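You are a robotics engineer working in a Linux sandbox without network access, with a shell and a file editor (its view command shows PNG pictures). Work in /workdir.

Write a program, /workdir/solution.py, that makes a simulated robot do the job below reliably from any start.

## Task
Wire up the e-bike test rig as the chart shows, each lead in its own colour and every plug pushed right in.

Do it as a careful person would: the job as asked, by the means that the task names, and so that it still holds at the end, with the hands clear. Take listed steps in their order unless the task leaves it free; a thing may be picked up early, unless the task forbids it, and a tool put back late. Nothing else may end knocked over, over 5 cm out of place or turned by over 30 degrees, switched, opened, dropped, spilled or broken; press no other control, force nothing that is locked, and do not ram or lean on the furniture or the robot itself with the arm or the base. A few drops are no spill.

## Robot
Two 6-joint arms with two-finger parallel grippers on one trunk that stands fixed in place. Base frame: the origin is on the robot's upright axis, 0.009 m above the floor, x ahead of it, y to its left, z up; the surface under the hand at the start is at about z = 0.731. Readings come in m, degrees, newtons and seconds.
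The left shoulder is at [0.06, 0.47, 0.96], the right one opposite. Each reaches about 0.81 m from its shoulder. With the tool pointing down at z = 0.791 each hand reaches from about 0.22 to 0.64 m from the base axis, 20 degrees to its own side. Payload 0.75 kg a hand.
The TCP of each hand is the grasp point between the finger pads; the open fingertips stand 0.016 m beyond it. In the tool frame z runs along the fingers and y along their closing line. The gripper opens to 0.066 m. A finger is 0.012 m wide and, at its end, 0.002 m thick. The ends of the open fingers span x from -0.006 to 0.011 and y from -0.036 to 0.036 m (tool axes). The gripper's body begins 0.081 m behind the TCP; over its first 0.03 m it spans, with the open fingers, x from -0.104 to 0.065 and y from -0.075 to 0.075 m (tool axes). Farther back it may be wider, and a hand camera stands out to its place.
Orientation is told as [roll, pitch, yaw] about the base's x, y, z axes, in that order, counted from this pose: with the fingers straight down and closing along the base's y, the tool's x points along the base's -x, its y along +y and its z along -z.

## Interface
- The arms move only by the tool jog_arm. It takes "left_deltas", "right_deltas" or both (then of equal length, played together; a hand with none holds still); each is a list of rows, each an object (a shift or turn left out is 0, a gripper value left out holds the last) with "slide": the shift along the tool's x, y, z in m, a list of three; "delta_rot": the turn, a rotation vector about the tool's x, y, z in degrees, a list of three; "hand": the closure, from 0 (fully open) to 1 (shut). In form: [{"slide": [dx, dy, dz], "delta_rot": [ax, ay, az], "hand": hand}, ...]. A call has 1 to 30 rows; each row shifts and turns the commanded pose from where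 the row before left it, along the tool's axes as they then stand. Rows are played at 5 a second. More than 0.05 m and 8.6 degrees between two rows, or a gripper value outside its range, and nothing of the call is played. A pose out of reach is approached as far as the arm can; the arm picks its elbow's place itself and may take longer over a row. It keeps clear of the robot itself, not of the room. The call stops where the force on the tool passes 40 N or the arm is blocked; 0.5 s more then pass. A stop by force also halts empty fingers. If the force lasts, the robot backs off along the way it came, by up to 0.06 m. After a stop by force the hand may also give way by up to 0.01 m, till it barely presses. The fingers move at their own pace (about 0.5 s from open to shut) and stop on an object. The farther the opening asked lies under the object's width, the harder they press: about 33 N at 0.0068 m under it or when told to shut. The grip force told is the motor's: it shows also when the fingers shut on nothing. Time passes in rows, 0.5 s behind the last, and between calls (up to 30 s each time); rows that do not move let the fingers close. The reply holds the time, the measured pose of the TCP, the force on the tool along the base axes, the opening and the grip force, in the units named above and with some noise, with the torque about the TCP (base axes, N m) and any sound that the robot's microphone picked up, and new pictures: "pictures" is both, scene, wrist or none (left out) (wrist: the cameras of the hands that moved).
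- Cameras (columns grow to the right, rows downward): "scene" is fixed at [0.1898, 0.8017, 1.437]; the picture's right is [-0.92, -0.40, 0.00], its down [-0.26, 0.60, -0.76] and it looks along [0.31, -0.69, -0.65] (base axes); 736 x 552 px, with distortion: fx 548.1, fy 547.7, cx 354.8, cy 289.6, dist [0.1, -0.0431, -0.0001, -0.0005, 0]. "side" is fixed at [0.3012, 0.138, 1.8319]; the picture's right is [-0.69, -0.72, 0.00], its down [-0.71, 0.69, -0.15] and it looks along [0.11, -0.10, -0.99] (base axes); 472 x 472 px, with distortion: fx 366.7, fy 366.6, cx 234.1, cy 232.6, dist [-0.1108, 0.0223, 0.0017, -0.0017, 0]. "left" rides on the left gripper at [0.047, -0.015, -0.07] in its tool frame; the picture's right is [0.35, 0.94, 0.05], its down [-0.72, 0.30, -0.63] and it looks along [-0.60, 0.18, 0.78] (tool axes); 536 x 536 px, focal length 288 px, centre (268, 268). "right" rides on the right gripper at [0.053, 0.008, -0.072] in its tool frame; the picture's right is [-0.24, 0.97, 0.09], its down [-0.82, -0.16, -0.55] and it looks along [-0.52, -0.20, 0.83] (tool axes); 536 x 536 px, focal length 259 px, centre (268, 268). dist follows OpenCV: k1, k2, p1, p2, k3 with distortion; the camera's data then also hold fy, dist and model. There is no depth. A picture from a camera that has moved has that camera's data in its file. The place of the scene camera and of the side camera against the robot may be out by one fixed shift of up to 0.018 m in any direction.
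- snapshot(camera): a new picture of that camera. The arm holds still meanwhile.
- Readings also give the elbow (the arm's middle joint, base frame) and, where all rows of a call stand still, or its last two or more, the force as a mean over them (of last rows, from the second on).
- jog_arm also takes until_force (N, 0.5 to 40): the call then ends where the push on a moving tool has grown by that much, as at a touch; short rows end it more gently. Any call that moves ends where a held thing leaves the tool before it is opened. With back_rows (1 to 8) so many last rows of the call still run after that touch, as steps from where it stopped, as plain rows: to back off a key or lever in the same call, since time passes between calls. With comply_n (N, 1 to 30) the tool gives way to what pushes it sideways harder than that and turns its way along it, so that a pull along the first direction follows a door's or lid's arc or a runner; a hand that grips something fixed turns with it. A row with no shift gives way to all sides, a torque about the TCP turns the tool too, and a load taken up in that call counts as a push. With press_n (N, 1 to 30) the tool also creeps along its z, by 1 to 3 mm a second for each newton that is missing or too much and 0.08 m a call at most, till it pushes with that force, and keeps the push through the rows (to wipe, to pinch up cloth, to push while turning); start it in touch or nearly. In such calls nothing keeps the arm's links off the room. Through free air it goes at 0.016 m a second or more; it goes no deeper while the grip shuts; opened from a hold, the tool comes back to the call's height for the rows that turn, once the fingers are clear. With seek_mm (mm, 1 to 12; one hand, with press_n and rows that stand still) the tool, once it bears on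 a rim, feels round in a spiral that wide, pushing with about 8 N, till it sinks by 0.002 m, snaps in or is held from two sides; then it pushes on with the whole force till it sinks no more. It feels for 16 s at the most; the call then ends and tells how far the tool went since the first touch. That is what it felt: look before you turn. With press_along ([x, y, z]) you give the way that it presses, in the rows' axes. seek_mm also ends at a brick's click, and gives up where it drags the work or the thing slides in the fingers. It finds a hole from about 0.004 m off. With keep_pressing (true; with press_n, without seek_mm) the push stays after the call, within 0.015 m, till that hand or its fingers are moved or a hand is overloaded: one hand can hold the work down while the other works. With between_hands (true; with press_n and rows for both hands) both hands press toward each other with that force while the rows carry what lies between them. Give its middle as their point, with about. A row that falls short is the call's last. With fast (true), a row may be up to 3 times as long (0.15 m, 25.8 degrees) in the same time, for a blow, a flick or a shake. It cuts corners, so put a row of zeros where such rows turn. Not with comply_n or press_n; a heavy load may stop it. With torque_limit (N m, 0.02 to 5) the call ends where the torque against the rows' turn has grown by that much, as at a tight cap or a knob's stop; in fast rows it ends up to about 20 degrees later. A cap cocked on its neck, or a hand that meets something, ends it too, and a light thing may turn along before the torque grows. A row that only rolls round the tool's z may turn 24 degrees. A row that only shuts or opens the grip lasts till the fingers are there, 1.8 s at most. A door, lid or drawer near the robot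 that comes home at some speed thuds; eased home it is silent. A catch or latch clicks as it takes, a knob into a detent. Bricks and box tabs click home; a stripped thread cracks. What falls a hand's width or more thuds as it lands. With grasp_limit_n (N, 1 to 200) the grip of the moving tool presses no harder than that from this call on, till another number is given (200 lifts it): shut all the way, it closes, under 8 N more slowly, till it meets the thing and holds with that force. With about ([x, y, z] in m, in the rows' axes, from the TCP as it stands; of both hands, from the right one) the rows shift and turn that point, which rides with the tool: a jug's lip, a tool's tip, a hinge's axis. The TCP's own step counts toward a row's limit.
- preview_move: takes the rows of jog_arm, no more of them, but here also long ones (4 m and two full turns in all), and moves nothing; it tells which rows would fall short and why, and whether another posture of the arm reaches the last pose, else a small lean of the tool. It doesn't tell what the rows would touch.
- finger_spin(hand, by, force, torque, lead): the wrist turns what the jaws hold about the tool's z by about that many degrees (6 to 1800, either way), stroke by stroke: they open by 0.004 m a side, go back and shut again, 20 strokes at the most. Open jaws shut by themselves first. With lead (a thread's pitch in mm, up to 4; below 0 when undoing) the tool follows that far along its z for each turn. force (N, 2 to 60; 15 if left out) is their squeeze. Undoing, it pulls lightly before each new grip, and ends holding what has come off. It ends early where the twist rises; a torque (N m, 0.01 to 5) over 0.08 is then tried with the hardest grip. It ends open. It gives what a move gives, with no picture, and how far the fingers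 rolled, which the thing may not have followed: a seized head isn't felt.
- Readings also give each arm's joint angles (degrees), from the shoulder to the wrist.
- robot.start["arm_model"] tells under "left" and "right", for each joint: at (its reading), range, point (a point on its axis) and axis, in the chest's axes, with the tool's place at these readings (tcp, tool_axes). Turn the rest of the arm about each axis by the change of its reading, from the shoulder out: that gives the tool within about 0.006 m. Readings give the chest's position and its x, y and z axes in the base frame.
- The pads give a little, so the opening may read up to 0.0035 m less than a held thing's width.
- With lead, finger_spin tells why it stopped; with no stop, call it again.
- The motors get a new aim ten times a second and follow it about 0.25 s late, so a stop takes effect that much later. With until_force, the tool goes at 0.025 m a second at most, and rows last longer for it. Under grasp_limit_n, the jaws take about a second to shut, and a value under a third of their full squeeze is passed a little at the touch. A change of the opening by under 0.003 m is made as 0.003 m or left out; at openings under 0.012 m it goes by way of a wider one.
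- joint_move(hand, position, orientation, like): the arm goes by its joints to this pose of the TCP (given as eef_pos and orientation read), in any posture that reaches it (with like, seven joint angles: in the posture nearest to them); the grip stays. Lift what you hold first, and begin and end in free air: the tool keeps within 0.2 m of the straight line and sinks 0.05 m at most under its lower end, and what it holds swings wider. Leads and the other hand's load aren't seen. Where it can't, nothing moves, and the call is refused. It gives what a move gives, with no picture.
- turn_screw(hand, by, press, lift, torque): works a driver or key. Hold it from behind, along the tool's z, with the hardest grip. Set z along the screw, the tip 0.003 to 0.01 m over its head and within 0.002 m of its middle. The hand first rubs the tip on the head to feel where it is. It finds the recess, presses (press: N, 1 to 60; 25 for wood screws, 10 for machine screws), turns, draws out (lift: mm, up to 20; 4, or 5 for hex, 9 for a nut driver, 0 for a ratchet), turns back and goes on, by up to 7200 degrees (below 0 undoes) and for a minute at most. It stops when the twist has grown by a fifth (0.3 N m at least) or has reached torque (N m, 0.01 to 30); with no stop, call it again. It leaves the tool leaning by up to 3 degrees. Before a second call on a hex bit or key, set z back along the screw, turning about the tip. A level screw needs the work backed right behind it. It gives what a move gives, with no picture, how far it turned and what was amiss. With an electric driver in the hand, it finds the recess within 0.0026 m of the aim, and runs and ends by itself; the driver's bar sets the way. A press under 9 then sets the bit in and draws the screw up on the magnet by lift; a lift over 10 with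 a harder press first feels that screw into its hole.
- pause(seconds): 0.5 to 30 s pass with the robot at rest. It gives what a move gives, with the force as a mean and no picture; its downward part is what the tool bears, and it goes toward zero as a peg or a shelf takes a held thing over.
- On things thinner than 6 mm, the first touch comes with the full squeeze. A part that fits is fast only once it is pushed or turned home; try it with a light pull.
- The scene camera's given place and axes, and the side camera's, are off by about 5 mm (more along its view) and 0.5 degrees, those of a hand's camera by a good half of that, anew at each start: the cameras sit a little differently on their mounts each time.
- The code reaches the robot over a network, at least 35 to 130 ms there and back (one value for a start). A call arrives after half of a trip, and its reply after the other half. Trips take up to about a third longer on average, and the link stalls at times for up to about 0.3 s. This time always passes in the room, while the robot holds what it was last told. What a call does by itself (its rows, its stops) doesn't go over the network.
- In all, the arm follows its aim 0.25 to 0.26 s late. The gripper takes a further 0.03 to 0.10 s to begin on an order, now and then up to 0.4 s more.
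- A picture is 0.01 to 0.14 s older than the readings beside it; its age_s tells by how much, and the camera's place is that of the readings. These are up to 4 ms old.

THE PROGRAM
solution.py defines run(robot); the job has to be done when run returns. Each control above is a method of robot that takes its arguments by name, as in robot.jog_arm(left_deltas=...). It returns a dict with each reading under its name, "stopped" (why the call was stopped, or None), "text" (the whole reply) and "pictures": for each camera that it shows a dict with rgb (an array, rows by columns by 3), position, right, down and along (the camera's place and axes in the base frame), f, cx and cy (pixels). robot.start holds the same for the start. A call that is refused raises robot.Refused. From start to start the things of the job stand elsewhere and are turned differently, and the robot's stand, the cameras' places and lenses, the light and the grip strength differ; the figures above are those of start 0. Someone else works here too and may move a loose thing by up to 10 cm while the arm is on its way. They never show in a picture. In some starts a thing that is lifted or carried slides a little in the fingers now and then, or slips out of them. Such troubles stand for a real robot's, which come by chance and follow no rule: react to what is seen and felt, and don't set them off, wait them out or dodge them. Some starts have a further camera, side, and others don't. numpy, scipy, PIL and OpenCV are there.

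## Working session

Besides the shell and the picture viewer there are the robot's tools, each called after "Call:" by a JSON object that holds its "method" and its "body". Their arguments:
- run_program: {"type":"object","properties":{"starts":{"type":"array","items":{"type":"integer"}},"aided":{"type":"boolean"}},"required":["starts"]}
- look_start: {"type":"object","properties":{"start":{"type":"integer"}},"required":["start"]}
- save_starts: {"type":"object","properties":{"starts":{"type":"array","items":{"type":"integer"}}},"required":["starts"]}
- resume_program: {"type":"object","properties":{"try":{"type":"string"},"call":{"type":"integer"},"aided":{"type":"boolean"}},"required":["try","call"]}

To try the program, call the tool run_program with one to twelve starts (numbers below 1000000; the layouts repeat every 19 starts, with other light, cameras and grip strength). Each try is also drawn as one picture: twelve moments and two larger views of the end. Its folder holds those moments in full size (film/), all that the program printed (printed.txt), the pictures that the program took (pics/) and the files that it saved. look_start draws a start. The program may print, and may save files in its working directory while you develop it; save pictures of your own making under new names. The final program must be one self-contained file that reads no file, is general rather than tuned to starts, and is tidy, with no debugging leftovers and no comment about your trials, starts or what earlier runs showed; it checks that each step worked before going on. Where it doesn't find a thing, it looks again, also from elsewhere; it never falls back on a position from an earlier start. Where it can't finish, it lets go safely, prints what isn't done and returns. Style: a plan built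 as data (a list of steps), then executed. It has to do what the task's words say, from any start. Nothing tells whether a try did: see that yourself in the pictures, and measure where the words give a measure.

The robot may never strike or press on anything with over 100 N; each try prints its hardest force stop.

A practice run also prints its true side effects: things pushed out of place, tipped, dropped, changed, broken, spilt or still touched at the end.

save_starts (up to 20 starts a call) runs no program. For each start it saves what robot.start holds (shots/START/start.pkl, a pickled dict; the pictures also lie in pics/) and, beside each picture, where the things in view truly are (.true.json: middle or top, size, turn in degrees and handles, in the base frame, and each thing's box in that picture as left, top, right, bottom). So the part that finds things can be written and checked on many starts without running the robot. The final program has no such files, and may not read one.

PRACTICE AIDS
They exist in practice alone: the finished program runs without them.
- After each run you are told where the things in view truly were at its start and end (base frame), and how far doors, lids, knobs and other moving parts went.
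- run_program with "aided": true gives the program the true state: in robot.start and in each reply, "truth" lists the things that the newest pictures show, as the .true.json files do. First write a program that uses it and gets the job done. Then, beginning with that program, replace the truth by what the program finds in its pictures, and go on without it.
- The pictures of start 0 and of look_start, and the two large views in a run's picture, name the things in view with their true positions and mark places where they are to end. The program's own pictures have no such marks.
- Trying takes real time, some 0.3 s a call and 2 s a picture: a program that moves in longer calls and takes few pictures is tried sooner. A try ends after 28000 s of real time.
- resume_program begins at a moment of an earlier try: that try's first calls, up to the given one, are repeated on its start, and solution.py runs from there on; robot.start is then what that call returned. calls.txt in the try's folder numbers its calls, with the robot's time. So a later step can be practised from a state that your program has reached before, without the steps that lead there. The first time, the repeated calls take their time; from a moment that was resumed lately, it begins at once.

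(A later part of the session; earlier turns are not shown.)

```bash
cd /workdir && cat src/20_print* src/30_rig* src/35_chart*; ls runs; cd tmp; cat tr.sh ed.py dl.py ps.py ve.py vt.py vc.py vh.py vz.py v.py state.py
```

```text
# ----------------------------------------------------------- printed lettering

# A bold sans-serif face: advance and strokes (x, y pairs), capitals 100 high.
GLYPHS = {
    " ": (40, []),
    "A": (105, [(15, 6, 49, 93, 56, 93, 90, 6), (28, 33, 77, 33)]),
    "B": (105, [(20, 52, 62, 52, 76, 57, 82, 72, 76, 87, 60, 92, 20, 92, 20, 8, 64, 8, 82, 14,
                 88, 29, 82, 45, 62, 52)]),
    "C": (105, [(88, 74, 77, 88, 56, 93, 35, 88, 21, 72, 16, 50, 21, 28, 35, 12, 56, 7, 77, 12,
                 90, 28)]),
    "D": (105, [(20, 8, 20, 92, 50, 92, 71, 86, 84, 71, 88, 51, 84, 30, 71, 14, 52, 8, 20, 8)]),
    "E": (97, [(81, 92, 20, 92, 20, 8, 84, 8), (20, 51, 77, 51)]),
    "H": (105, [(20, 6, 20, 94), (85, 6, 85, 94), (20, 52, 85, 52)]),
    "I": (40, [(20, 6, 20, 94)]),
    "K": (105, [(20, 6, 20, 94), (28, 41, 81, 94), (50, 52, 86, 6)]),
    "L": (89, [(20, 94, 20, 8, 77, 8)]),
    "M": (121, [(19, 6, 19, 93, 30, 93, 60, 7, 91, 93, 102, 93, 102, 6)]),
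    "N": (105, [(19, 6, 19, 93, 27, 93, 78, 7, 86, 7, 86, 94)]),
    "O": (113, [(56, 93, 35, 88, 21, 72, 16, 50, 21, 28, 35, 12, 56, 7, 78, 12, 92, 28, 97, 50,
                 92, 72, 78, 88, 56, 93)]),
    "P": (97, [(20, 6, 20, 92, 56, 92, 75, 85, 81, 68, 75, 50, 56, 43, 20, 43)]),
    "R": (105, [(20, 6, 20, 92, 60, 92, 79, 86, 85, 70, 79, 53, 60, 46, 20, 46), (63, 44, 87, 6)]),
    "S": (97, [(78, 77, 68, 90, 48, 94, 27, 89, 18, 73, 27, 58, 70, 44, 81, 28, 71, 11, 48, 6,
                25, 11, 15, 24)]),
    "T": (89, [(9, 92, 80, 92), (44, 92, 44, 6)]),
    "V": (97, [(14, 94, 48, 7, 83, 94)]),
    "Y": (97, [(17, 94, 48, 44, 80, 94), (48, 44, 48, 6)]),
    "1": (81, [(16, 79, 40, 93, 44, 93, 44, 8), (16, 7, 70, 7)]),
    "2": (81, [(16, 76, 23, 89, 41, 94, 58, 89, 64, 72, 56, 55, 25, 29, 14, 8, 69, 8)]),
    "3": (81, [(16, 77, 24, 90, 41, 94, 57, 89, 63, 74, 56, 58, 36, 52, 58, 46, 66, 29, 59, 12,
                41, 6, 22, 11, 14, 24)]),
    "4": (81, [(57, 6, 57, 93, 49, 93, 10, 33, 10, 28, 72, 28)]),
    "5": (81, [(65, 93, 21, 93, 17, 52, 43, 58, 60, 51, 67, 33, 60, 13, 41, 6, 23, 11, 15, 23)]),
    "6": (81, [(63, 82, 56, 91, 43, 94, 26, 87, 17, 69, 15, 48, 18, 26, 27, 11, 42, 6, 59, 13,
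                66, 32, 60, 50, 44, 57, 29, 52, 18, 38)]),
}
KERNING = {"AY": -13, "TA": -11, "L ": -3}


@lru_cache(None)
def lettering(text):
    """The text's ink, with a margin, and the pen's column before each letter and at the end."""
    pen = np.cumsum([10] + [GLYPHS[letter][0] + KERNING.get(text[i:i + 2], 0)
                            for i, letter in enumerate(text)])
    ink = np.zeros((136, pen[-1] + 10), np.uint8)
    for letter, x in zip(text, pen):
        for stroke in GLYPHS[letter][1]:
            points = np.reshape(stroke, (-1, 2)) * (1, -1) + (x, 118)
            cv2.polylines(ink, [points.astype(np.int32)], False, 255, 18)
    ink[:17] = ink[120:] = 0
    return ink.astype(np.float32), pen


# A flat pattern in space: its middle, its full extent across and downward, and its looks.
Mark = namedtuple("Mark", "middle across down image")
Match = namedtuple("Match", "point pixel score")


def text_marks(text, middle, up, width, height, letters, light=False):
    """A line of text of this advance width and capital height, in overlapping runs of letters."""
    ink, pen = lettering(text)
    column = -Y * width / (pen[-1] - pen[0])
    marks = []
    for i in range(max(1, len(text) - letters + 1)):
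        first, last = pen[i] - 10, pen[min(i + letters, len(text))] + 10
        if " " not in (text[i], text[i:i + letters][-1]):
            marks.append(Mark(middle + column * (first + last - ink.shape[1]) / 2,
                              column * (last - first), -up * height * ink.shape[0] / 100,
                              ink[:, first:last] * (1 if light else -1)))
    return marks


def disc_mark(middle, diameter):
    radius = np.hypot(*np.mgrid[-19.5:20, -19.5:20])
    return Mark(middle, -2 * diameter * Y, -2 * diameter * Z, np.float32(radius > 10) * 255)


def find_mark(view, mark, reach):
    """The best match of a mark within so many pixels of where the view's pose puts it."""
    spans = np.array([mark.across, mark.down])
    ends = view.project(mark.middle + np.array([spans, -spans]) / 2)
    sides = ends[0] - ends[1]
    length = np.linalg.norm(sides, axis=1)
    if not view.inside(ends).all() or np.linalg.det(sides) < 5 * length.max():
        return None
    count = np.clip(length * 1.3, 8, np.array(mark.image.shape[::-1]) / 2.5).astype(int)
    density = count / length
    pad = np.ceil(density * reach).astype(int) + 1
    steps = spans / count[:, None]
    i, j = (np.arange(n + 2 * p) - p - (n - 1) / 2 for n, p in zip(count, pad))
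    grid = mark.middle + i[None, :, None] * steps[0] + j[:, None, None] * steps[1]
    pattern = cv2.resize(mark.image, tuple(count.tolist()), interpolation=cv2.INTER_AREA)
    pattern = cv2.GaussianBlur(pattern, (0, 0), 0.6 * density[0], sigmaY=0.6 * density[1])
    scores = cv2.matchTemplate(sample(view.grey, view.project(grid)), pattern, cv2.TM_CCOEFF_NORMED)
    _, best, _, (c, r) = cv2.minMaxLoc(scores[1:-1, 1:-1])
    offset = np.array([c + 1 + vertex(*scores[r + 1, c:c + 3]),
                       r + 1 + vertex(*scores[r:r + 3, c + 1])]) - pad
    return Match(mark.middle, view.project(mark.middle + offset @ steps), best)


def pixel_jacobian(view, points):
    """How the points' pixels change with a twist of the camera."""
    q = view.local(points)
    by_local = np.zeros((len(q), 2, 3))
    by_local[:, 0, 0] = by_local[:, 1, 1] = view.f / q[:, 2]
    by_local[:, :, 2] = -view.f * q[:, :2] / q[:, 2:] ** 2
    by_point = by_local @ view.pose.R.T
    return np.concatenate([-by_point, np.cross(by_point, (points - view.pose.p)[:, None])], 2)


def register(view, marks, prior, spread, reaches):
    """Correct the view's pose by the marks in sight and a prior pose with this covariance.

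    Returns how many marks agree and the information that they give on the pose.
    """
    agree, information = 0, None
    stiffness = np.linalg.inv(spread)
    for reach in reaches:
        found = [m for m in (find_mark(view, mark, reach) for mark in marks) if m and m.score > 0.7]
        if len(found) < 3:
            view.pose = prior
            return 0, None
        points, pixels, scores = (np.array(column) for column in zip(*found))
        miss = pixels - view.project(points)
        near = np.linalg.norm(miss[:, None] - miss, axis=2) < max(0.4 * reach, 4)
        weight = near[(near @ (scores - 0.6)).argmax()] * 1.0
        for tolerance in np.geomspace(max(reach / 4, 0.7), 0.7, 6):
            J = pixel_jacobian(view, points).reshape(-1, 6)
            weights = np.repeat(weight, 2) / 0.4 ** 2
            information = J.T * weights @ J
            pull = J.T * weights @ miss.ravel() - stiffness @ view.pose.minus(prior)
            view.pose = view.pose.plus(np.linalg.solve(information + stiffness, pull))
            miss = pixels - view.project(points)
            weight = 1 / (1 + (miss ** 2).sum(1) / (2 * tolerance) ** 2) ** 2
        agree = int((np.linalg.norm(miss, axis=1) < 1.5).sum())
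    return agree, information


# ------------------------------------------------------------------- the rig

TABLE_Z = -0.035
CONTROLLER_Y = (2.5 - np.arange(6)) * 0.03992
BLOCK_Y = (0.3548, 0.2698, 0.1848, -0.1848, -0.2698, -0.3548)
CONTROLLER_TOP, BLOCK_TOP = 0.0344, 0.0284
SOCKET_DIAMETER = 0.0064
RIG_STEPS = ((0, 0.035), (0.06, 0.17), (0.19, 0.33))  # front and top of ports, handlebar and chart
PRINT_SHIFT = 0.00025 * Y
PORT_NAMES = ("BRAKE", "DISPLAY", "HEADLAMP", "HORN", "TAIL LAMP", "THROTTLE")


def aspect(text):
    """A text's advance width over its capital height."""
    pen = lettering(text)[1]
    return (pen[-1] - pen[0]) / 100


def controller_marks():
    marks = text_marks("CONTROLLER  36 V", PRINT_SHIFT + (0.0519, 0, CONTROLLER_TOP), X,
                       0.1703, 0.013, 2)
    for number, y in enumerate(CONTROLLER_Y, 1):
        top, front = PRINT_SHIFT + (0.0168, y, CONTROLLER_TOP), PRINT_SHIFT + (0, y, 0.0218)
        marks += text_marks(str(number), top, X, 0.0202, 0.025, 1)
        marks += text_marks(str(number), front, Z, 0.015, 0.0185, 1)
    return marks


def socket_marks():
    return [disc_mark(y * Y, SOCKET_DIAMETER) for y in (*CONTROLLER_Y, *BLOCK_Y)]


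def label_marks(name, y, letters):
    """A port's name as it would stand on the top and on the front of the block at y."""
    top, front = PRINT_SHIFT + (0.0181, y, BLOCK_TOP), PRINT_SHIFT + (0, y, 0.0189)
    wide = 0.0682
    narrow = min(wide, 0.012 * aspect(name))
    return (text_marks(name, top, X, wide, wide / aspect(name), letters)
            + text_marks(name, front, Z, narrow, narrow / aspect(name), letters))


def controller_front():
    """The controller's numbered sockets as one mark."""
    scale, width, height = 4000, 0.236, 0.042
    middle = 0.0135 * Z
    image = np.zeros((int(height * scale), int(width * scale)), np.float32)
    for mark in controller_marks() + socket_marks()[:6]:
        if mark.middle[0] == 0:
            corner = (middle - mark.middle + (mark.across + mark.down) / 2)[1:]
            left, top = np.round((corner + (width / 2, height / 2)) * scale).astype(int)
            size = np.round(-(mark.across + mark.down)[1:] * scale).astype(int)
            piece = cv2.resize(mark.image - mark.image.max(), tuple(size.tolist()))
            image[top:top + size[1], left:left + size[0]] += piece
    return Mark(middle, -width * Y, -height * Z, cv2.GaussianBlur(image, (0, 0), 4))


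def spot_rig(view):
    """The rig's pose in the base frame, in which the view is given, and how many marks agree."""
    front, camera, guesses = controller_front(), view.pose, []
    plain = view.grey
    paper = cv2.morphologyEx(plain, cv2.MORPH_CLOSE, np.ones((9, 9), np.uint8))
    view.grey = cv2.GaussianBlur((plain + 10) / (paper + 10), (0, 0), 0.8)
    for distance, yaw, roll in product(np.geomspace(0.2, 0.5, 14), (-8, 0, 8), (-3, 0, 3)):
        ahead = camera.p + distance * X - 0.2 * Z
        axes = turn(yaw * DEG * Z) @ turn(roll * DEG * X)
        match = find_mark(view, Mark(ahead, axes @ front.across, axes @ front.down, front.image), (230, 60))
        if match:
            ray = view.rays(match.pixel)
            spot = camera.p + ray * ((ahead - camera.p) @ axes[:, 0]) / (ray @ axes[:, 0])
            guesses.append((match.score, Pose(spot - front.middle, axes)))
    view.grey, best = plain, (None, 0)
    for _, rig in sorted(guesses, key=lambda guess: -guess[0])[:8]:
        view.pose = rig.inv() @ camera
        agree, _ = register(view, controller_marks() + socket_marks(), view.pose,
                            np.diag([0.04, 0.04, 0.04, 0.07, 0.07, 0.15]) ** 2, (8, 8, 4, 2))
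        if agree > best[1]:
            best = camera @ view.pose.inv(), agree
    view.pose = camera
    return best


# ------------------------------------------------------ the chart and labels

CHART_UP = np.array([0.485, 0, 0.874])
CHART_MIDDLE = np.array([0.2576, 0, 0.174])
CHART_ROWS = CHART_MIDDLE + np.outer(2.5 - np.arange(6), 0.0382 * CHART_UP)
NUMBERS = tuple("123456")


class Legend:
    """Gathers evidence on which of some names stands at which of as many places."""

    def __init__(self, names):
        self.names, self.scores = tuple(names), np.zeros((len(names), len(names)))

    def add(self, scores):
        self.scores = np.maximum(self.scores, scores)

    def reading(self):
        """The names by their places, or None unless all but at most one are clear."""
        places, picks = linear_sum_assignment(self.scores, maximize=True)
        return [self.names[k] for k in picks] if np.sum(self.scores[places, picks] < 0.7) <= 1 else None


def likeness(view, marks, reach):
    """How well the best of the marks matches, within reach metres of its place."""
    matches = [find_mark(view, mark, reach * view.f / np.linalg.norm(mark.middle - view.pose.p))
               for mark in marks]
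    return max((match.score for match in matches if match), default=0)


def label_scores(view):
    return [[likeness(view, label_marks(name, y, len(name)), 0.004) for name in PORT_NAMES] for y in BLOCK_Y]


def chart_scores(view):
    """For each row of the chart: how like each number, each colour and each port name it is."""
    def column(texts, y, height):
        widths = [min(0.119, height * aspect(text)) for text in texts]
        return [[likeness(view, text_marks(text, row + y * Y, CHART_UP, width, width / aspect(text),
                                           len(text), light=True), 0.016)
                 for text, width in zip(texts, widths)] for row in CHART_ROWS]

    def bar(row):
        across, up = np.meshgrid(np.linspace(-0.04, 0.11, 30), np.linspace(-0.021, 0.01, 30))
        pixels = view.project(row + across[..., None] * Y + up[..., None] * CHART_UP)
        patch = sample(view.rgb, pixels)
        paper = np.percentile(patch, 80, axis=(0, 1)) + 1
        names = np.where(view.inside(pixels), colour_names(200 * patch / paper), -1)
        return [np.mean((names == index).sum(axis=0) >= 4) for index in range(len(HUES))]

    return column(NUMBERS, 0.159, 0.024), [bar(row) for row in CHART_ROWS], column(PORT_NAMES, -0.13, 0.02)
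002_start0
003_start0
004_start0
005_start0
006_start1
006_start10
006_start13
006_start16
006_start2
006_start3
006_start4
006_start5
006_start6
006_start7
007_start1
007_start10
007_start13
007_start3
008_start0
008_start13
008_start16
008_start4
009_start0
010_start0
011_start0
012_start0
013_start0
013_start13
014_start0
015_start0
015_start13
015_start3
015_start4
#!/bin/bash
# tr.sh RUN from to [pattern]
awk -v a=${2:-0} -v b=${3:-99999} '{n=substr($1,2)+0; if(n>=a&&n<=b)print}' /workdir/runs/$1/trace.txt | grep -E "${4:-STEP|SETBACK|pick|park|seen}" | sed -E 's/([0-9])\.([0-9])[0-9]+/\1.\2/g; s/Step\(colour=//; s/, y=.*//; s/socket=//' | cut -c1-${5:-170}
import os;os.chdir('/workdir')
def sub(f,*pairs):
    s=open(f).read()
    for a,b in zip(pairs[::2],pairs[1::2]):
        assert s.count(a)==1,(f,a,s.count(a));s=s.replace(a,b)
    open(f,'w').write(s)
def cut(f,a,b,new):
    s=open(f).read();i=s.index(a);j=s.index(b,i) if b else len(s);open(f,'w').write(s[:i]+new+s[j:])
import sys;sys.path.insert(0,'/workdir/tmp');sys.path.insert(0,'/workdir')
from lib import mont,start,truth,pickle,json
import glob,time
from solution import *
import solution as S_
np.set_printoptions(precision=3,suppress=True,linewidth=200)
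class Pic(dict):
    def __missing__(s,k):
        if k=='rgb': return cv2.imdecode(s['png'],1)
        raise KeyError(k)
def load(run):
    if not run.startswith('runs') and not run.startswith('/'): run=glob.glob('/workdir/runs/'+run)[0]
    st,log,kp=pickle.load(open(run+'/log.pkl','rb'))
    for r in [st]+[x[2] for x in log]:
        if r.get('pictures'): r['pictures']={c:Pic(p) for c,p in r['pictures'].items()}
    return st,log,kp
def bgr(p): return np.ascontiguousarray(np.clip(np.asarray(p['rgb'] if isinstance(p,dict) else p),0,255)[...,::-1].astype(np.uint8))
def show(ims,cols=3,scale=1,labels=None): mont(ims,'/workdir/tmp/m.jpg',cols,scale,labels)
import sys,glob,re,numpy as np
def pushes(d):
    P=[];cur=None;step=''
    for l in open(d+'/trace.txt'):
        t=l.split()
        if t[1]=='STEP': step=re.search("socket='([^']*)",l)[1].replace('controller ','c')[:4]
        if t[1]=='cal': arm=t[2][0]
        if t[1]=='push':
            v=[float(x) for x in re.findall(r'-?\d+\.?\d*',l)]
            if cur is None: cur=dict(step=step,arm=arm,rows=[],snap=None);P.append(cur)
            cur['rows'].append(v)
        elif t[1]=='!!':
            if cur and 'snap' in l: cur['snap']=len(cur['rows'])
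        elif t[1] in('slack','STEP','seen','SETBACK'): cur=None
    return P
if __name__=='__main__':
  for run in sys.argv[1:]:
    for d in sorted(glob.glob('/workdir/runs/'+run)):
        out=[]
        for p in pushes(d):
            R=np.array(p['rows']);s=p['snap'];pre=(R[:,2]<0).sum()
            out.append(f"{p['step']}{p['arm']}#{R[0,0]:.0f} n{pre}+{len(R)-pre} "+(f"S{R[min(s,len(R)-1),2]:.0f}" if s else f"X{R[-1,2]:.1f}")+f" f{-R[:s,5].min():.0f}")
        print(d.split('/')[-1],' | '.join(out))
from dl import *
ims=[];lab=[]
for run in sys.argv[1:]:
  for d in sorted(glob.glob('/workdir/runs/'+run)):
    im=cv2.imread(sorted(glob.glob(d+'/film/*'))[-1]);h,w=im.shape[:2];ims.append(cv2.resize(im[int(h*.2):,int(w*.1):int(w*.8)],(620,530),interpolation=cv2.INTER_CUBIC));lab.append(d.split('/')[-1])
show(ims,2 if len(ims)<5 else 3,1,lab)
from vh import *
def topim(log,kp,i,y0=-.45,y1=.45,k=.85):
    v=getview(log,kp,i);n=int((y1-y0)*1000*k);m=int(350*k)
    x,y=np.meshgrid(np.linspace(.04,-.31,m),np.linspace(y1,y0,n),indexing='ij');G=np.dstack([x,y,0*x+LYING_Z]);px=v.project(G)
    im=bgr(sample(v.rgb,px)*v.inside(px)[...,None]*1.25)
    for p in kp.get(('loose',i),[]):
        p=Plug(*p);f=lambda a:(int((y1-a[1])*1000*k),int((.04-a[0])*1000*k))
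        cv2.circle(im,f(p.tip+p.axis*.004),2,(255,255,0),-1)
    return im
if __name__=='__main__':
    st,log,kp=load(sys.argv[1]);ids=[int(a) for a in sys.argv[2:]]
    show([topim(log,kp,i) for i in ids],2,1,ids)
from vh import *
def crop(log,kp,i,p,half=.05,size=400):
    v=getview(log,kp,i);p=np.array([p[0],p[1],LYING_Z]);c=v.project(p);k=size/2/(half*v.f/v.local(p)[2])
    A=np.array([[k,0,size/2-k*c[0]],[0,k,size/2-k*c[1]]]);return cv2.warpAffine(bgr(v.rgb*1.3),A,(size,size),flags=cv2.INTER_CUBIC)
if __name__=='__main__':
    ims=[];lab=[]
    for a in sys.argv[1:]:
        if ',' not in a: st,log,kp=load(a);continue
        t=[int(x) for x in a.split(',')];ims.append(crop(log,kp,t[0],(t[1]/1e3,t[2]/1e3),(t[3] if len(t)>3 else 50)/1e3));lab.append(a)
    show(ims,4,1,lab)
from dl import *
def draw(v,plug,size=480,half=.03,c=None):
    c=v.project(plug.middle+plug.axis*.006) if c is None else c;k=size/2/(half*v.f/v.local(plug.middle)[2])
    A=np.array([[k,0,size/2-k*c[0]],[0,k,size/2-k*c[1]]]);im=cv2.warpAffine(bgr(v.rgb),A,(size,size),flags=cv2.INTER_CUBIC)
    P,n=outline(v,plug)
    for u in v.project(np.r_[P,[plug.tip]]): cv2.circle(im,tuple(np.round((A@np.r_[u,1])*16).astype(int).tolist()),14,(255,255,0),-1,cv2.LINE_AA,4)
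    return im
def getview(log,kp,i):
    h=[h for h in('left','right') if (h,i) in kp][0]
    return View(log[i-1][2]['pictures'][h],Pose(*kp[h,i]))
if __name__=='__main__':
    st,log,kp=load(sys.argv[1]);ids=[int(a) for a in sys.argv[4:]]
    show([draw(getview(log,kp,i),Plug(*kp['plug',i]),int(sys.argv[3])) for i in ids],int(sys.argv[2]),1,ids)
from vh import *
st,log,kp=load(sys.argv[1]);ids=[int(a) for a in sys.argv[5:]];y=float(sys.argv[4]);size=int(sys.argv[3]);ims=[]
for i in ids:
    v=getview(log,kp,i);c3=np.array([-.004,y,0]);c=v.project(c3);k=size/2/(.013*v.f/v.local(c3)[2])
    A=np.array([[k,0,size/2-k*c[0]],[0,k,size/2-k*c[1]]]);im=cv2.warpAffine(bgr(v.rgb*1.6),A,(size,size),flags=cv2.INTER_CUBIC)
    t=np.linspace(0,6.28,24)
    for u in v.project(np.c_[0*t,y+.0032*np.cos(t),.0032*np.sin(t)]): cv2.circle(im,tuple(np.round((A@np.r_[u,1])*16).astype(int).tolist()),14,(255,255,0),-1,cv2.LINE_AA,4)
    ims.append(im);print(i,v.pose.p*1e3)
show(ims,int(sys.argv[2]),1,ids)
from dl import *
st,log,kp=load(sys.argv[1]);ims=[];lab=[]
for a in sys.argv[4:]:
    i=int(a[:-1]);h={'l':'left','r':'right','s':'scene'}[a[-1]]
    im=bgr(log[i-1][2]['pictures'][h]);ims.append(im);lab.append(a)
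show(ims,int(sys.argv[2]),float(sys.argv[3]),lab)
from dl import *
st,log,kp=load(sys.argv[1]);ks=sorted(k[1] for k in kp if k[0]=='state');print(ks)
k=int(sys.argv[2]) if len(sys.argv)>2 else ks[-1]
open('/workdir/tmp/blob.py','w').write('\nBLOB=%r\n'%kp['state',k])
```

```bash
cd /workdir/tmp && python3 ps.py '015*' ; for s in 0 4; do echo == $s; ./tr.sh 015_start$s 0 99999 "STEP|SETBACK|pick|park" 120; done
```

```text
015_start0 HORNr#41 n16+18 S13 f29 | c6l#86 n26+13 S9 f16 | c1l#153 n45+0 X-2.0 f5 | c1l#202 n45+0 X-7.6 f6 | c1l#251 n45+0 X-2.6 f5 | c1l#314 n8+20 S10 f21 | TAILr#485 n11+6 X1.3 f13 | TAILr#505 n14+16 S11 f21 | BRAKl#558 n41+4 X2.1 f8 | BRAKl#607 n45+0 X-5.3 f4 | BRAKl#656 n37+5 X1.4 f13 | BRAKl#715 n9+22 S10 f22 | c2l#776 n11+17 S9 f16 | c4l#816 n6+16 S10 f25 | DISPl#848 n10+15 S10 f16 | c5l#889 n45+0 X-1.7 f6 | c5l#938 n14+14 S10 f16 | THROr#989 n10+14 S10 f17 | c3l#1044 n5+19 S9 f21
015_start13 c6r#58 n8+14 S10 f17 | c1r#90 n6+16 S10 f19 | THROr#289 n14+19 S10 f25 | c5r#332 n9+21 X11.1 f32 | c5r#378 n8+17 S10 f23 | c3r#420 n5+21 X7.9 f40 | c3r#452 n0+13 S10 f22 | TAILr#475 n10+22 X11.3 f30 | c2r#526 n6+16 S10 f17 | c4r#583 n6+18 S10 f24 | HORNr#623 n45+0 X-6.2 f4 | HORNr#672 n45+0 X-5.0 f5 | HORNr#721 n9+5 X1.4 f16 | HORNr#752 n14+15 X11.8 f26 | HORNr#793 n17+19 X11.1 f31 | HORNr#835 n0+9 S10 f15 | HEADr#900 n13+15 S9 f21
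015_start3 c3r#42 n17+12 S9 f18 | TAILr#81 n26+19 S11 f25 | TAILr#132 n0+14 X11.2 f30 | HORNr#170 n40+2 X0.0 f6 | HORNr#229 n45+0 X-5.3 f5 | HORNr#278 n9+22 X7.6 f36 | HORNr#315 n0+11 S10 f19 | c6r#336 n10+16 S10 f19 | c1r#403 n11+17 X9.8 f32 | c1l#440 n0+9 S12 f18 | HEADl#472 n8+6 X1.5 f13 | HEADl#489 n11+12 S10 f14 | c4r#537 n14+15 S9 f21 | THROr#649 n11+16 S9 f20 | c5r#686 n13+18 S10 f23 | BRAKl#757 n5+18 S10 f22 | c2r#791 n9+15 S8 f21 | DISPl#861 n8+14 S10 f21
015_start4 c1l#27 n45+0 X-11.1 f3 | c1l#76 n11+21 S10 f21 | HEADl#118 n45+0 X-0.0 f3 | HEADl#167 n45+0 X-5.9 f3 | HEADl#216 n9+7 X1.4 f18 | HEADl#249 n45+0 X-1.9 f4 | HEADl#298 n16+23 S9 f23 | c3l#360 n45+0 X-2.0 f6 | c3l#409 n45+0 X-3.4 f7 | c3l#473 n8+18 S10 f22 | TAILr#510 n45+0 X-1.3 f6 | TAILr#559 n45+0 X-2.1 f7 | TAILr#608 n45+0 X-2.4 f6 | TAILr#670 n7+15 S8 f23 | HORNl#703 n7+14 S10 f18 | c6l#735 n9+15 S10 f19 | BRAKl#771 n7+15 S9 f18 | c2l#803 n45+0 X-2.5 f4 | c2l#852 n8+19 S10 f21 | THROr#901 n17+13 S10 f16 | c5l#942 n10+15 S9 f21 | c4l#984 n8+16 S10 f21 | DISPl#1018 n45+0 X-7.7 f3 | DISPl#1067 n11+5 X1.5 f7 | DISPl#1086 n6+5 X0.9 f10 | DISPl#1114 n35+10 X2.7 f22 | DISPl#1163 n6+22 X6.4 f35 | DISPl#1197 n0+13 S10 f19
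== 0
#18 STEP 'blue', 'HORN'
#19 pick 15.5 left [-53.5 337.5 -33.1] 63.8 [25.0 0.0] False [-17.3 29.6 100.8 29.7 50.6 78.3]
#26 park 10.4 [-220.0 -200.0 -28.6] -77.4 [-58.6 40.4 80.1 -17.2 37.9 -151.0]
#33 pick 1.4 right [-219.6 -198.9 -27.4] -91.6 [19.0 0.0] True [60.2 51.4 55.6 -8.1 89.7 -26.3]
#76 STEP 'blue', 'controller 6'
#78 pick 4.1 left [-192.4 62.0 -28.6] 104.7 [31.0 0.0] True [-50.6 52.4 58.1 10.2 98.6 24.2]
#126 STEP 'yellow', 'controller 1'
#127 pick 13.9 left [-61.5 -3.6 -25.6] 95.8 [12.0 -20.0] False [-49.0 60.1 39.3 20.2 80.2 30.0]
#131 SETBACK the fingers did not get the plug
#132 STEP 'yellow', 'controller 1'
#134 pick 13.6 left [-53.5 -4.8 -25.3] 91.5 [12.0 -20.0] False [-48.6 59.5 40.4 20.1 78.0 34.0]
#140 park 1.4 [-130.0 110.0 -28.6] 96.8 [-39.5 40.1 76.3 5.6 73.2 41.7]
#145 pick 0.1 left [-124.4 50.3 -27.8] 58.0 [25.0 0.0] True [-51.8 43.1 73.8 21.5 73.8 61.8]
#298 SETBACK the plug did not go into the socket
#301 park 0.6 [-120.0 50.0 -28.6] 56.3 [-51.4 43.4 74.1 22.0 72.5 63.4]
#305 STEP 'yellow', 'controller 1'
#306 pick 0.1 left [-119.7 53.9 -30.2] 48.2 [25.0 0.0] True [-51.6 39.6 81.0 24.0 66.7 68.5]
#343 STEP 'yellow', 'HEADLAMP'
#346 SETBACK no hand can take the plug where it lies
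#346 STEP 'yellow', 'HEADLAMP'
#348 SETBACK no hand can take the plug where it lies
#348 STEP 'yellow', 'HEADLAMP'
#349 pick 25.0 left [1.4 125.5 -27.1] 75.3 [25.0 -20.0] False [-43.7 52.6 57.1 30.3 69.6 45.4]
#352 SETBACK no hand can take the plug where it lies
#352 STEP 'yellow', 'HEADLAMP'
#354 SETBACK no hand can take the plug where it lies
#354 STEP 'purple', 'controller 3'
#356 pick 13.5 right [-110.3 -260.3 -32.6] -90.1 [12.0 0.0] False [46.0 48.9 60.5 -8.0 79.2 -41.2]
#362 park 7.3 [-220.0 -170.0 -28.6] -124.2 [56.0 54.4 49.8 0.6 87.3 0.8]
#367 pick 9.9 right [-147.6 -257.8 -30.8] -90.1 [25.0 0.0] False [52.0 53.6 53.9 -14.2 92.6 -35.4]
#373 park 4.4 [-200.0 -60.0 -28.6] 41.0 [65.6 38.4 83.3 -18.6 36.8 -141.3]
#378 pick 6.5 left [-141.6 -128.4 -28.9] 46.2 [12.0 -9.0] True [-60.7 60.4 37.6 10.9 77.9 70.5]
#384 SETBACK the plug does not lie right in the fingers
#386 park 1.1 [-140.0 40.0 -28.6] 59.0 [-48.9 39.1 78.3 9.2 67.6 67.8]
#390 STEP 'purple', 'controller 3'
#391 pick 0.7 left [-178.4 -16.2 -27.8] 70.0 [19.0 0.0] True [-57.6 49.1 60.5 12.1 83.1 49.7]
#397 pick 0.7 left [-179.4 -18.1 -24.8] 69.4 [19.0 0.0] True [-57.8 48.9 60.3 12.2 83.4 50.2]
#403 pick 0.7 left [-179.4 -18.0 -24.3] 69.0 [19.0 0.0] True [-57.9 48.7 60.6 12.3 83.1 50.5]
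#409 pick 0.7 left [-179.5 -18.2 -24.7] 68.0 [19.0 0.0] True [-58.0 48.4 61.2 12.4 82.6 51.2]
#410 SETBACK the plug was not where it had been seen
#410 STEP 'purple', 'controller 3'
#415 pick 0.7 left [-179.5 -18.0 -24.4] 68.5 [19.0 0.0] True [-57.9 48.5 61.0 12.3 82.9 50.8]
#421 pick 0.7 left [-179.3 -17.8 -23.9] 68.9 [19.0 0.0] True [-57.8 48.6 60.7 12.3 83.1 50.6]
#427 pick 0.7 left [-179.4 -18.4 -25.7] 69.2 [19.0 0.0] True [-57.8 49.0 60.3 12.2 83.2 50.3]
#433 pick 0.7 left [-179.6 -18.2 -24.8] 68.7 [19.0 0.0] True [-57.9 48.7 60.8 12.3 82.9 50.7]
#434 SETBACK the plug was not where it had been seen
#434 STEP 'purple', 'controller 3'
#439 pick 0.7 left [-179.6 -18.1 -24.9] 68.4 [19.0 0.0] True [-57.9 48.6 61.0 12.4 82.7 50.9]
#445 pick 0.7 left [-179.4 -18.0 -25.2] 67.7 [19.0 0.0] True [-57.9 48.4 61.5 12.5 82.3 51.5]
#451 pick 0.7 left [-179.5 -18.2 -24.9] 69.1 [19.0 0.0] True [-57.8 48.9 60.5 12.2 83.1 50.4]
#457 pick 0.7 left [-179.3 -18.0 -24.7] 68.2 [19.0 0.0] True [-57.9 48.5 61.1 12.4 82.6 51.1]
#458 SETBACK the plug was not where it had been seen
#458 STEP 'purple', 'TAIL LAMP'
#463 pick 4.0 right [-307.1 -106.4 -29.2] -161.5 [12.0 0.0] True [62.3 52.8 52.4 8.7 82.7 42.8]
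#469 SETBACK the plug does not lie right in the fingers
#471 park 2.3 [-140.0 -270.0 -28.6] -75.4 [48.6 39.6 77.8 -10.1 69.6 -51.2]
#475 STEP 'purple', 'TAIL LAMP'
#477 pick 0.7 right [-136.9 -261.8 -27.0] -80.7 [25.0 0.0] True [52.5 50.8 58.8 -17.2 88.3 -43.1]
#536 STEP 'red', 'BRAKE'
#538 pick 16.0 left [-202.4 -204.0 -29.2] -138.1 [25.0 20.0] False [-50.0 51.9 59.0 -34.9 54.6 -70.8]
#545 park 5.1 [-140.0 90.0 -28.6] 85.8 [-46.8 45.8 68.2 14.9 84.3 42.6]
#550 pick 1.6 left [-138.6 75.6 -27.3] 88.0 [25.0 0.0] True [-47.4 48.6 63.1 14.5 87.3 41.6]
#699 SETBACK the plug did not go into the socket
#702 park 2.2 [-120.0 120.0 -28.6] 80.3 [-44.5 44.0 74.3 20.6 79.4 49.2]
#706 STEP 'red', 'BRAKE'
#707 pick 1.0 left [-113.4 126.9 -30.5] 28.2 [25.0 0.0] True [-43.9 26.0 107.1 31.5 44.8 84.2]
#747 STEP 'red', 'controller 2'
#755 pick 2.6 left [-88.0 40.8 -25.4] 92.0 [19.0 -9.0] True [-46.6 55.8 47.4 16.0 86.3 38.0]
#760 SETBACK the plug does not lie right in the fingers
#762 park 3.8 [-140.0 340.0 -28.6] 130.5 [-12.2 33.0 91.5 9.2 72.1 32.6]
#766 STEP 'red', 'controller 2'
#767 pick 3.2 left [-150.7 229.7 -30.5] -161.6 [25.0 0.0] True [-10.2 39.7 81.3 -14.3 83.0 -23.8]
#805 STEP 'green', 'controller 4'
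#808 pick 0.6 left [-215.2 303.6 -30.3] 62.1 [25.0 0.0] True [-32.0 10.9 134.0 34.5 44.3 57.2]
#839 STEP 'green', 'DISPLAY'
#840 pick 1.0 left [-247.9 273.5 -27.8] 99.1 [25.0 0.0] True [-34.4 18.3 120.5 17.9 61.6 33.9]
#874 STEP 'orange', 'controller 5'
#881 pick 1.4 left [-212.9 93.3 -28.2] 69.5 [31.0 0.0] True [-57.5 35.0 92.1 22.6 74.9 42.1]
#967 STEP 'orange', 'THROTTLE'
#968 pick 15.1 left [-232.4 102.7 -28.0] 87.6 [25.0 0.0] False [-53.5 33.7 92.2 13.3 75.4 32.7]
#975 park 10.1 [-210.0 -210.0 -28.6] -92.5 [-55.1 46.7 67.6 -24.5 49.0 -129.5]
#981 pick 2.1 right [-233.7 -209.6 -29.9] -140.6 [19.0 0.0] True [52.0 50.0 59.5 4.8 88.5 12.4]
#1020 STEP 'yellow', 'HEADLAMP'
#1022 SETBACK no hand can take the plug where it lies
#1022 STEP 'yellow', 'HEADLAMP'
#1023 SETBACK no hand can take the plug where it lies
#1023 STEP 'yellow', 'HEADLAMP'
#1024 SETBACK no hand can take the plug where it lies
#1024 STEP 'yellow', 'HEADLAMP'
#1025 SETBACK no hand can take the plug where it lies
#1025 STEP 'purple', 'controller 3'
#1026 pick 0.1 left [-96.4 97.1 -30.1] 41.5 [25.0 0.0] True [-46.0 34.9 90.3 26.8 57.8 76.4]
#1031 SETBACK the plug does not lie right in the fingers
#1034 STEP 'purple', 'controller 3'
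#1036 pick 0.7 left [-132.4 35.0 -30.5] 71.4 [19.0 0.0] True [-50.2 47.2 64.9 13.4 79.1 54.5]
#1074 STEP 'yellow', 'HEADLAMP'
#1076 SETBACK no hand can take the plug where it lies
#1076 STEP 'yellow', 'HEADLAMP'
#1077 SETBACK no hand can take the plug where it lies
#1077 STEP 'yellow', 'HEADLAMP'
#1078 SETBACK no hand can take the plug where it lies
#1078 STEP 'yellow', 'HEADLAMP'
#1079 SETBACK no hand can take the plug where it lies
== 4
#18 STEP 'yellow', 'controller 1'
#19 pick 0.2 left [-46.2 95.7 -30.3] 62.1 [25.0 0.0] True [-41.8 37.8 83.5 26.8 66.2 64.7]
#109 STEP 'yellow', 'HEADLAMP'
#110 pick 4.1 left [-59.7 109.6 -31.3] 37.7 [31.0 -9.0] True [-44.0 24.1 112.1 48.5 39.7 60.2]
#233 SETBACK the plug did not go into the socket
#236 park 1.6 [-110.0 210.0 -28.6] 63.4 [-38.0 22.2 114.7 37.4 54.9 54.9]
#240 STEP 'yellow', 'HEADLAMP'
#241 pick 0.3 left [-81.9 228.1 -31.2] 34.3 [19.0 0.0] True [-25.0 14.6 123.5 29.0 34.3 99.0]
#338 STEP 'purple', 'controller 3'
#340 pick 23.1 right [-62.7 -401.4 -30.3] -108.9 [12.0 10.0] False [38.7 41.4 74.1 -18.0 71.3 -24.0]
#346 park 15.9 [-220.0 -90.0 -28.6] 131.1 [58.4 55.0 47.1 9.6 75.9 106.2]
#352 pick 2.6 left [-216.8 -92.0 -30.2] 130.7 [12.0 0.0] True [-57.0 49.2 58.7 -1.1 83.0 -6.5]
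#455 SETBACK the plug does not lie right in the fingers
#458 park 1.8 [-120.0 20.0 -28.6] 86.0 [-46.7 37.8 78.8 9.4 71.0 43.8]
#462 STEP 'purple', 'controller 3'
#465 pick 0.5 left [-121.8 25.2 -29.0] 88.6 [25.0 0.0] True [-50.1 46.4 66.8 16.7 85.2 38.3]
#500 STEP 'purple', 'TAIL LAMP'
#501 pick 2.9 right [-168.8 -232.2 -29.4] -102.1 [12.0 0.0] True [56.5 55.9 45.6 -6.8 91.0 -19.7]
#654 SETBACK the plug does not lie right in the fingers
#657 park 3.5 [-130.0 -260.0 -28.6] -76.2 [54.3 49.0 57.8 -11.4 82.6 -45.3]
#661 STEP 'purple', 'TAIL LAMP'
#662 pick 1.3 right [-132.5 -262.4 -28.5] -76.0 [19.0 0.0] True [56.5 53.8 50.8 -16.4 89.8 -44.3]
#693 STEP 'blue', 'HORN'
#695 pick 3.9 left [-161.6 244.9 -29.9] 83.7 [31.0 0.0] True [-35.7 20.3 118.3 31.1 60.5 41.8]
#725 STEP 'blue', 'controller 6'
#727 pick 1.9 left [-222.7 127.2 -32.4] 134.7 [25.0 0.0] True [-39.4 29.0 100.4 3.0 74.5 5.6]
#760 STEP 'red', 'BRAKE'
#762 pick 5.5 left [-176.1 -296.2 -27.5] -65.2 [31.0 -9.0] True [-61.1 46.6 68.2 -16.8 34.6 -166.1]
#794 STEP 'red', 'controller 2'
#795 pick 1.7 left [-203.3 -8.2 -30.4] -91.9 [25.0 0.0] True [-36.1 15.5 123.9 -39.8 31.6 -90.5]
#880 STEP 'orange', 'THROTTLE'
#881 pick 9.2 left [-76.9 108.8 -28.5] 73.9 [25.0 0.0] False [-42.1 36.4 85.7 24.1 69.9 54.5]
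#887 park 3.9 [-180.0 -60.0 -28.6] 48.4 [-66.3 39.5 79.8 25.1 70.3 60.8]
#892 pick 1.9 right [-177.0 -57.0 -27.8] 25.6 [31.0 9.0] True [70.2 44.4 72.8 -27.6 38.2 -114.9]
#932 STEP 'orange', 'controller 5'
#934 pick 0.9 left [-220.7 -77.6 -26.8] 93.0 [19.0 0.0] True [-63.0 49.5 58.5 8.1 88.3 23.7]
#968 STEP 'green', 'controller 4'
#969 pick 1.8 left [-253.0 336.9 -29.8] -105.8 [25.0 0.0] True [30.0 9.6 133.5 -19.9 56.3 -29.1]
#970 pick 0.4 left [-251.1 344.1 -28.1] 73.1 [25.0 0.0] True [-25.1 -3.3 151.5 38.5 41.4 51.7]
#973 SETBACK a move was cut short (stopped in row 5 (left hand): the force on the tool passed its limit at 41 N (the rea
#973 STEP 'green', 'controller 4'
#976 pick 0.4 left [-205.8 330.6 -30.3] 70.7 [25.0 0.0] True [-23.6 3.2 143.3 38.9 41.3 55.7]
#1009 STEP 'green', 'DISPLAY'
#1010 pick 1.3 left [-230.1 261.1 -29.7] 97.0 [19.0 0.0] True [-31.3 8.8 132.3 19.2 51.5 39.3]
#1098 SETBACK the plug did not go into the socket
#1101 park 2.5 [-120.0 220.0 -28.6] 67.3 [-30.2 17.7 117.3 24.3 49.2 66.5]
#1105 STEP 'green', 'DISPLAY'
#1106 pick 0.9 left [-118.1 223.0 -32.7] 67.8 [19.0 0.0] True [-30.6 18.5 117.2 25.2 48.9 65.4]
#1193 SETBACK the plug is not right in
#1193 STEP 'green', 'DISPLAY'
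#1217 STEP 'yellow', 'HEADLAMP'
#1219 STEP 'red', 'BRAKE'
#1220 STEP 'green', 'DISPLAY'
#1221 SETBACK a move was cut short (out of reach)
#1221 STEP 'green', 'DISPLAY'
#1223 SETBACK a move was cut short (out of reach)
#1223 STEP 'green', 'DISPLAY'
#1225 SETBACK a move was cut short (out of reach)
#1225 STEP 'green', 'DISPLAY'
#1227 SETBACK a move was cut short (out of reach)
```

```bash
cd /workdir/tmp && python3 ve.py '015*'
```

```text
(no output)
```

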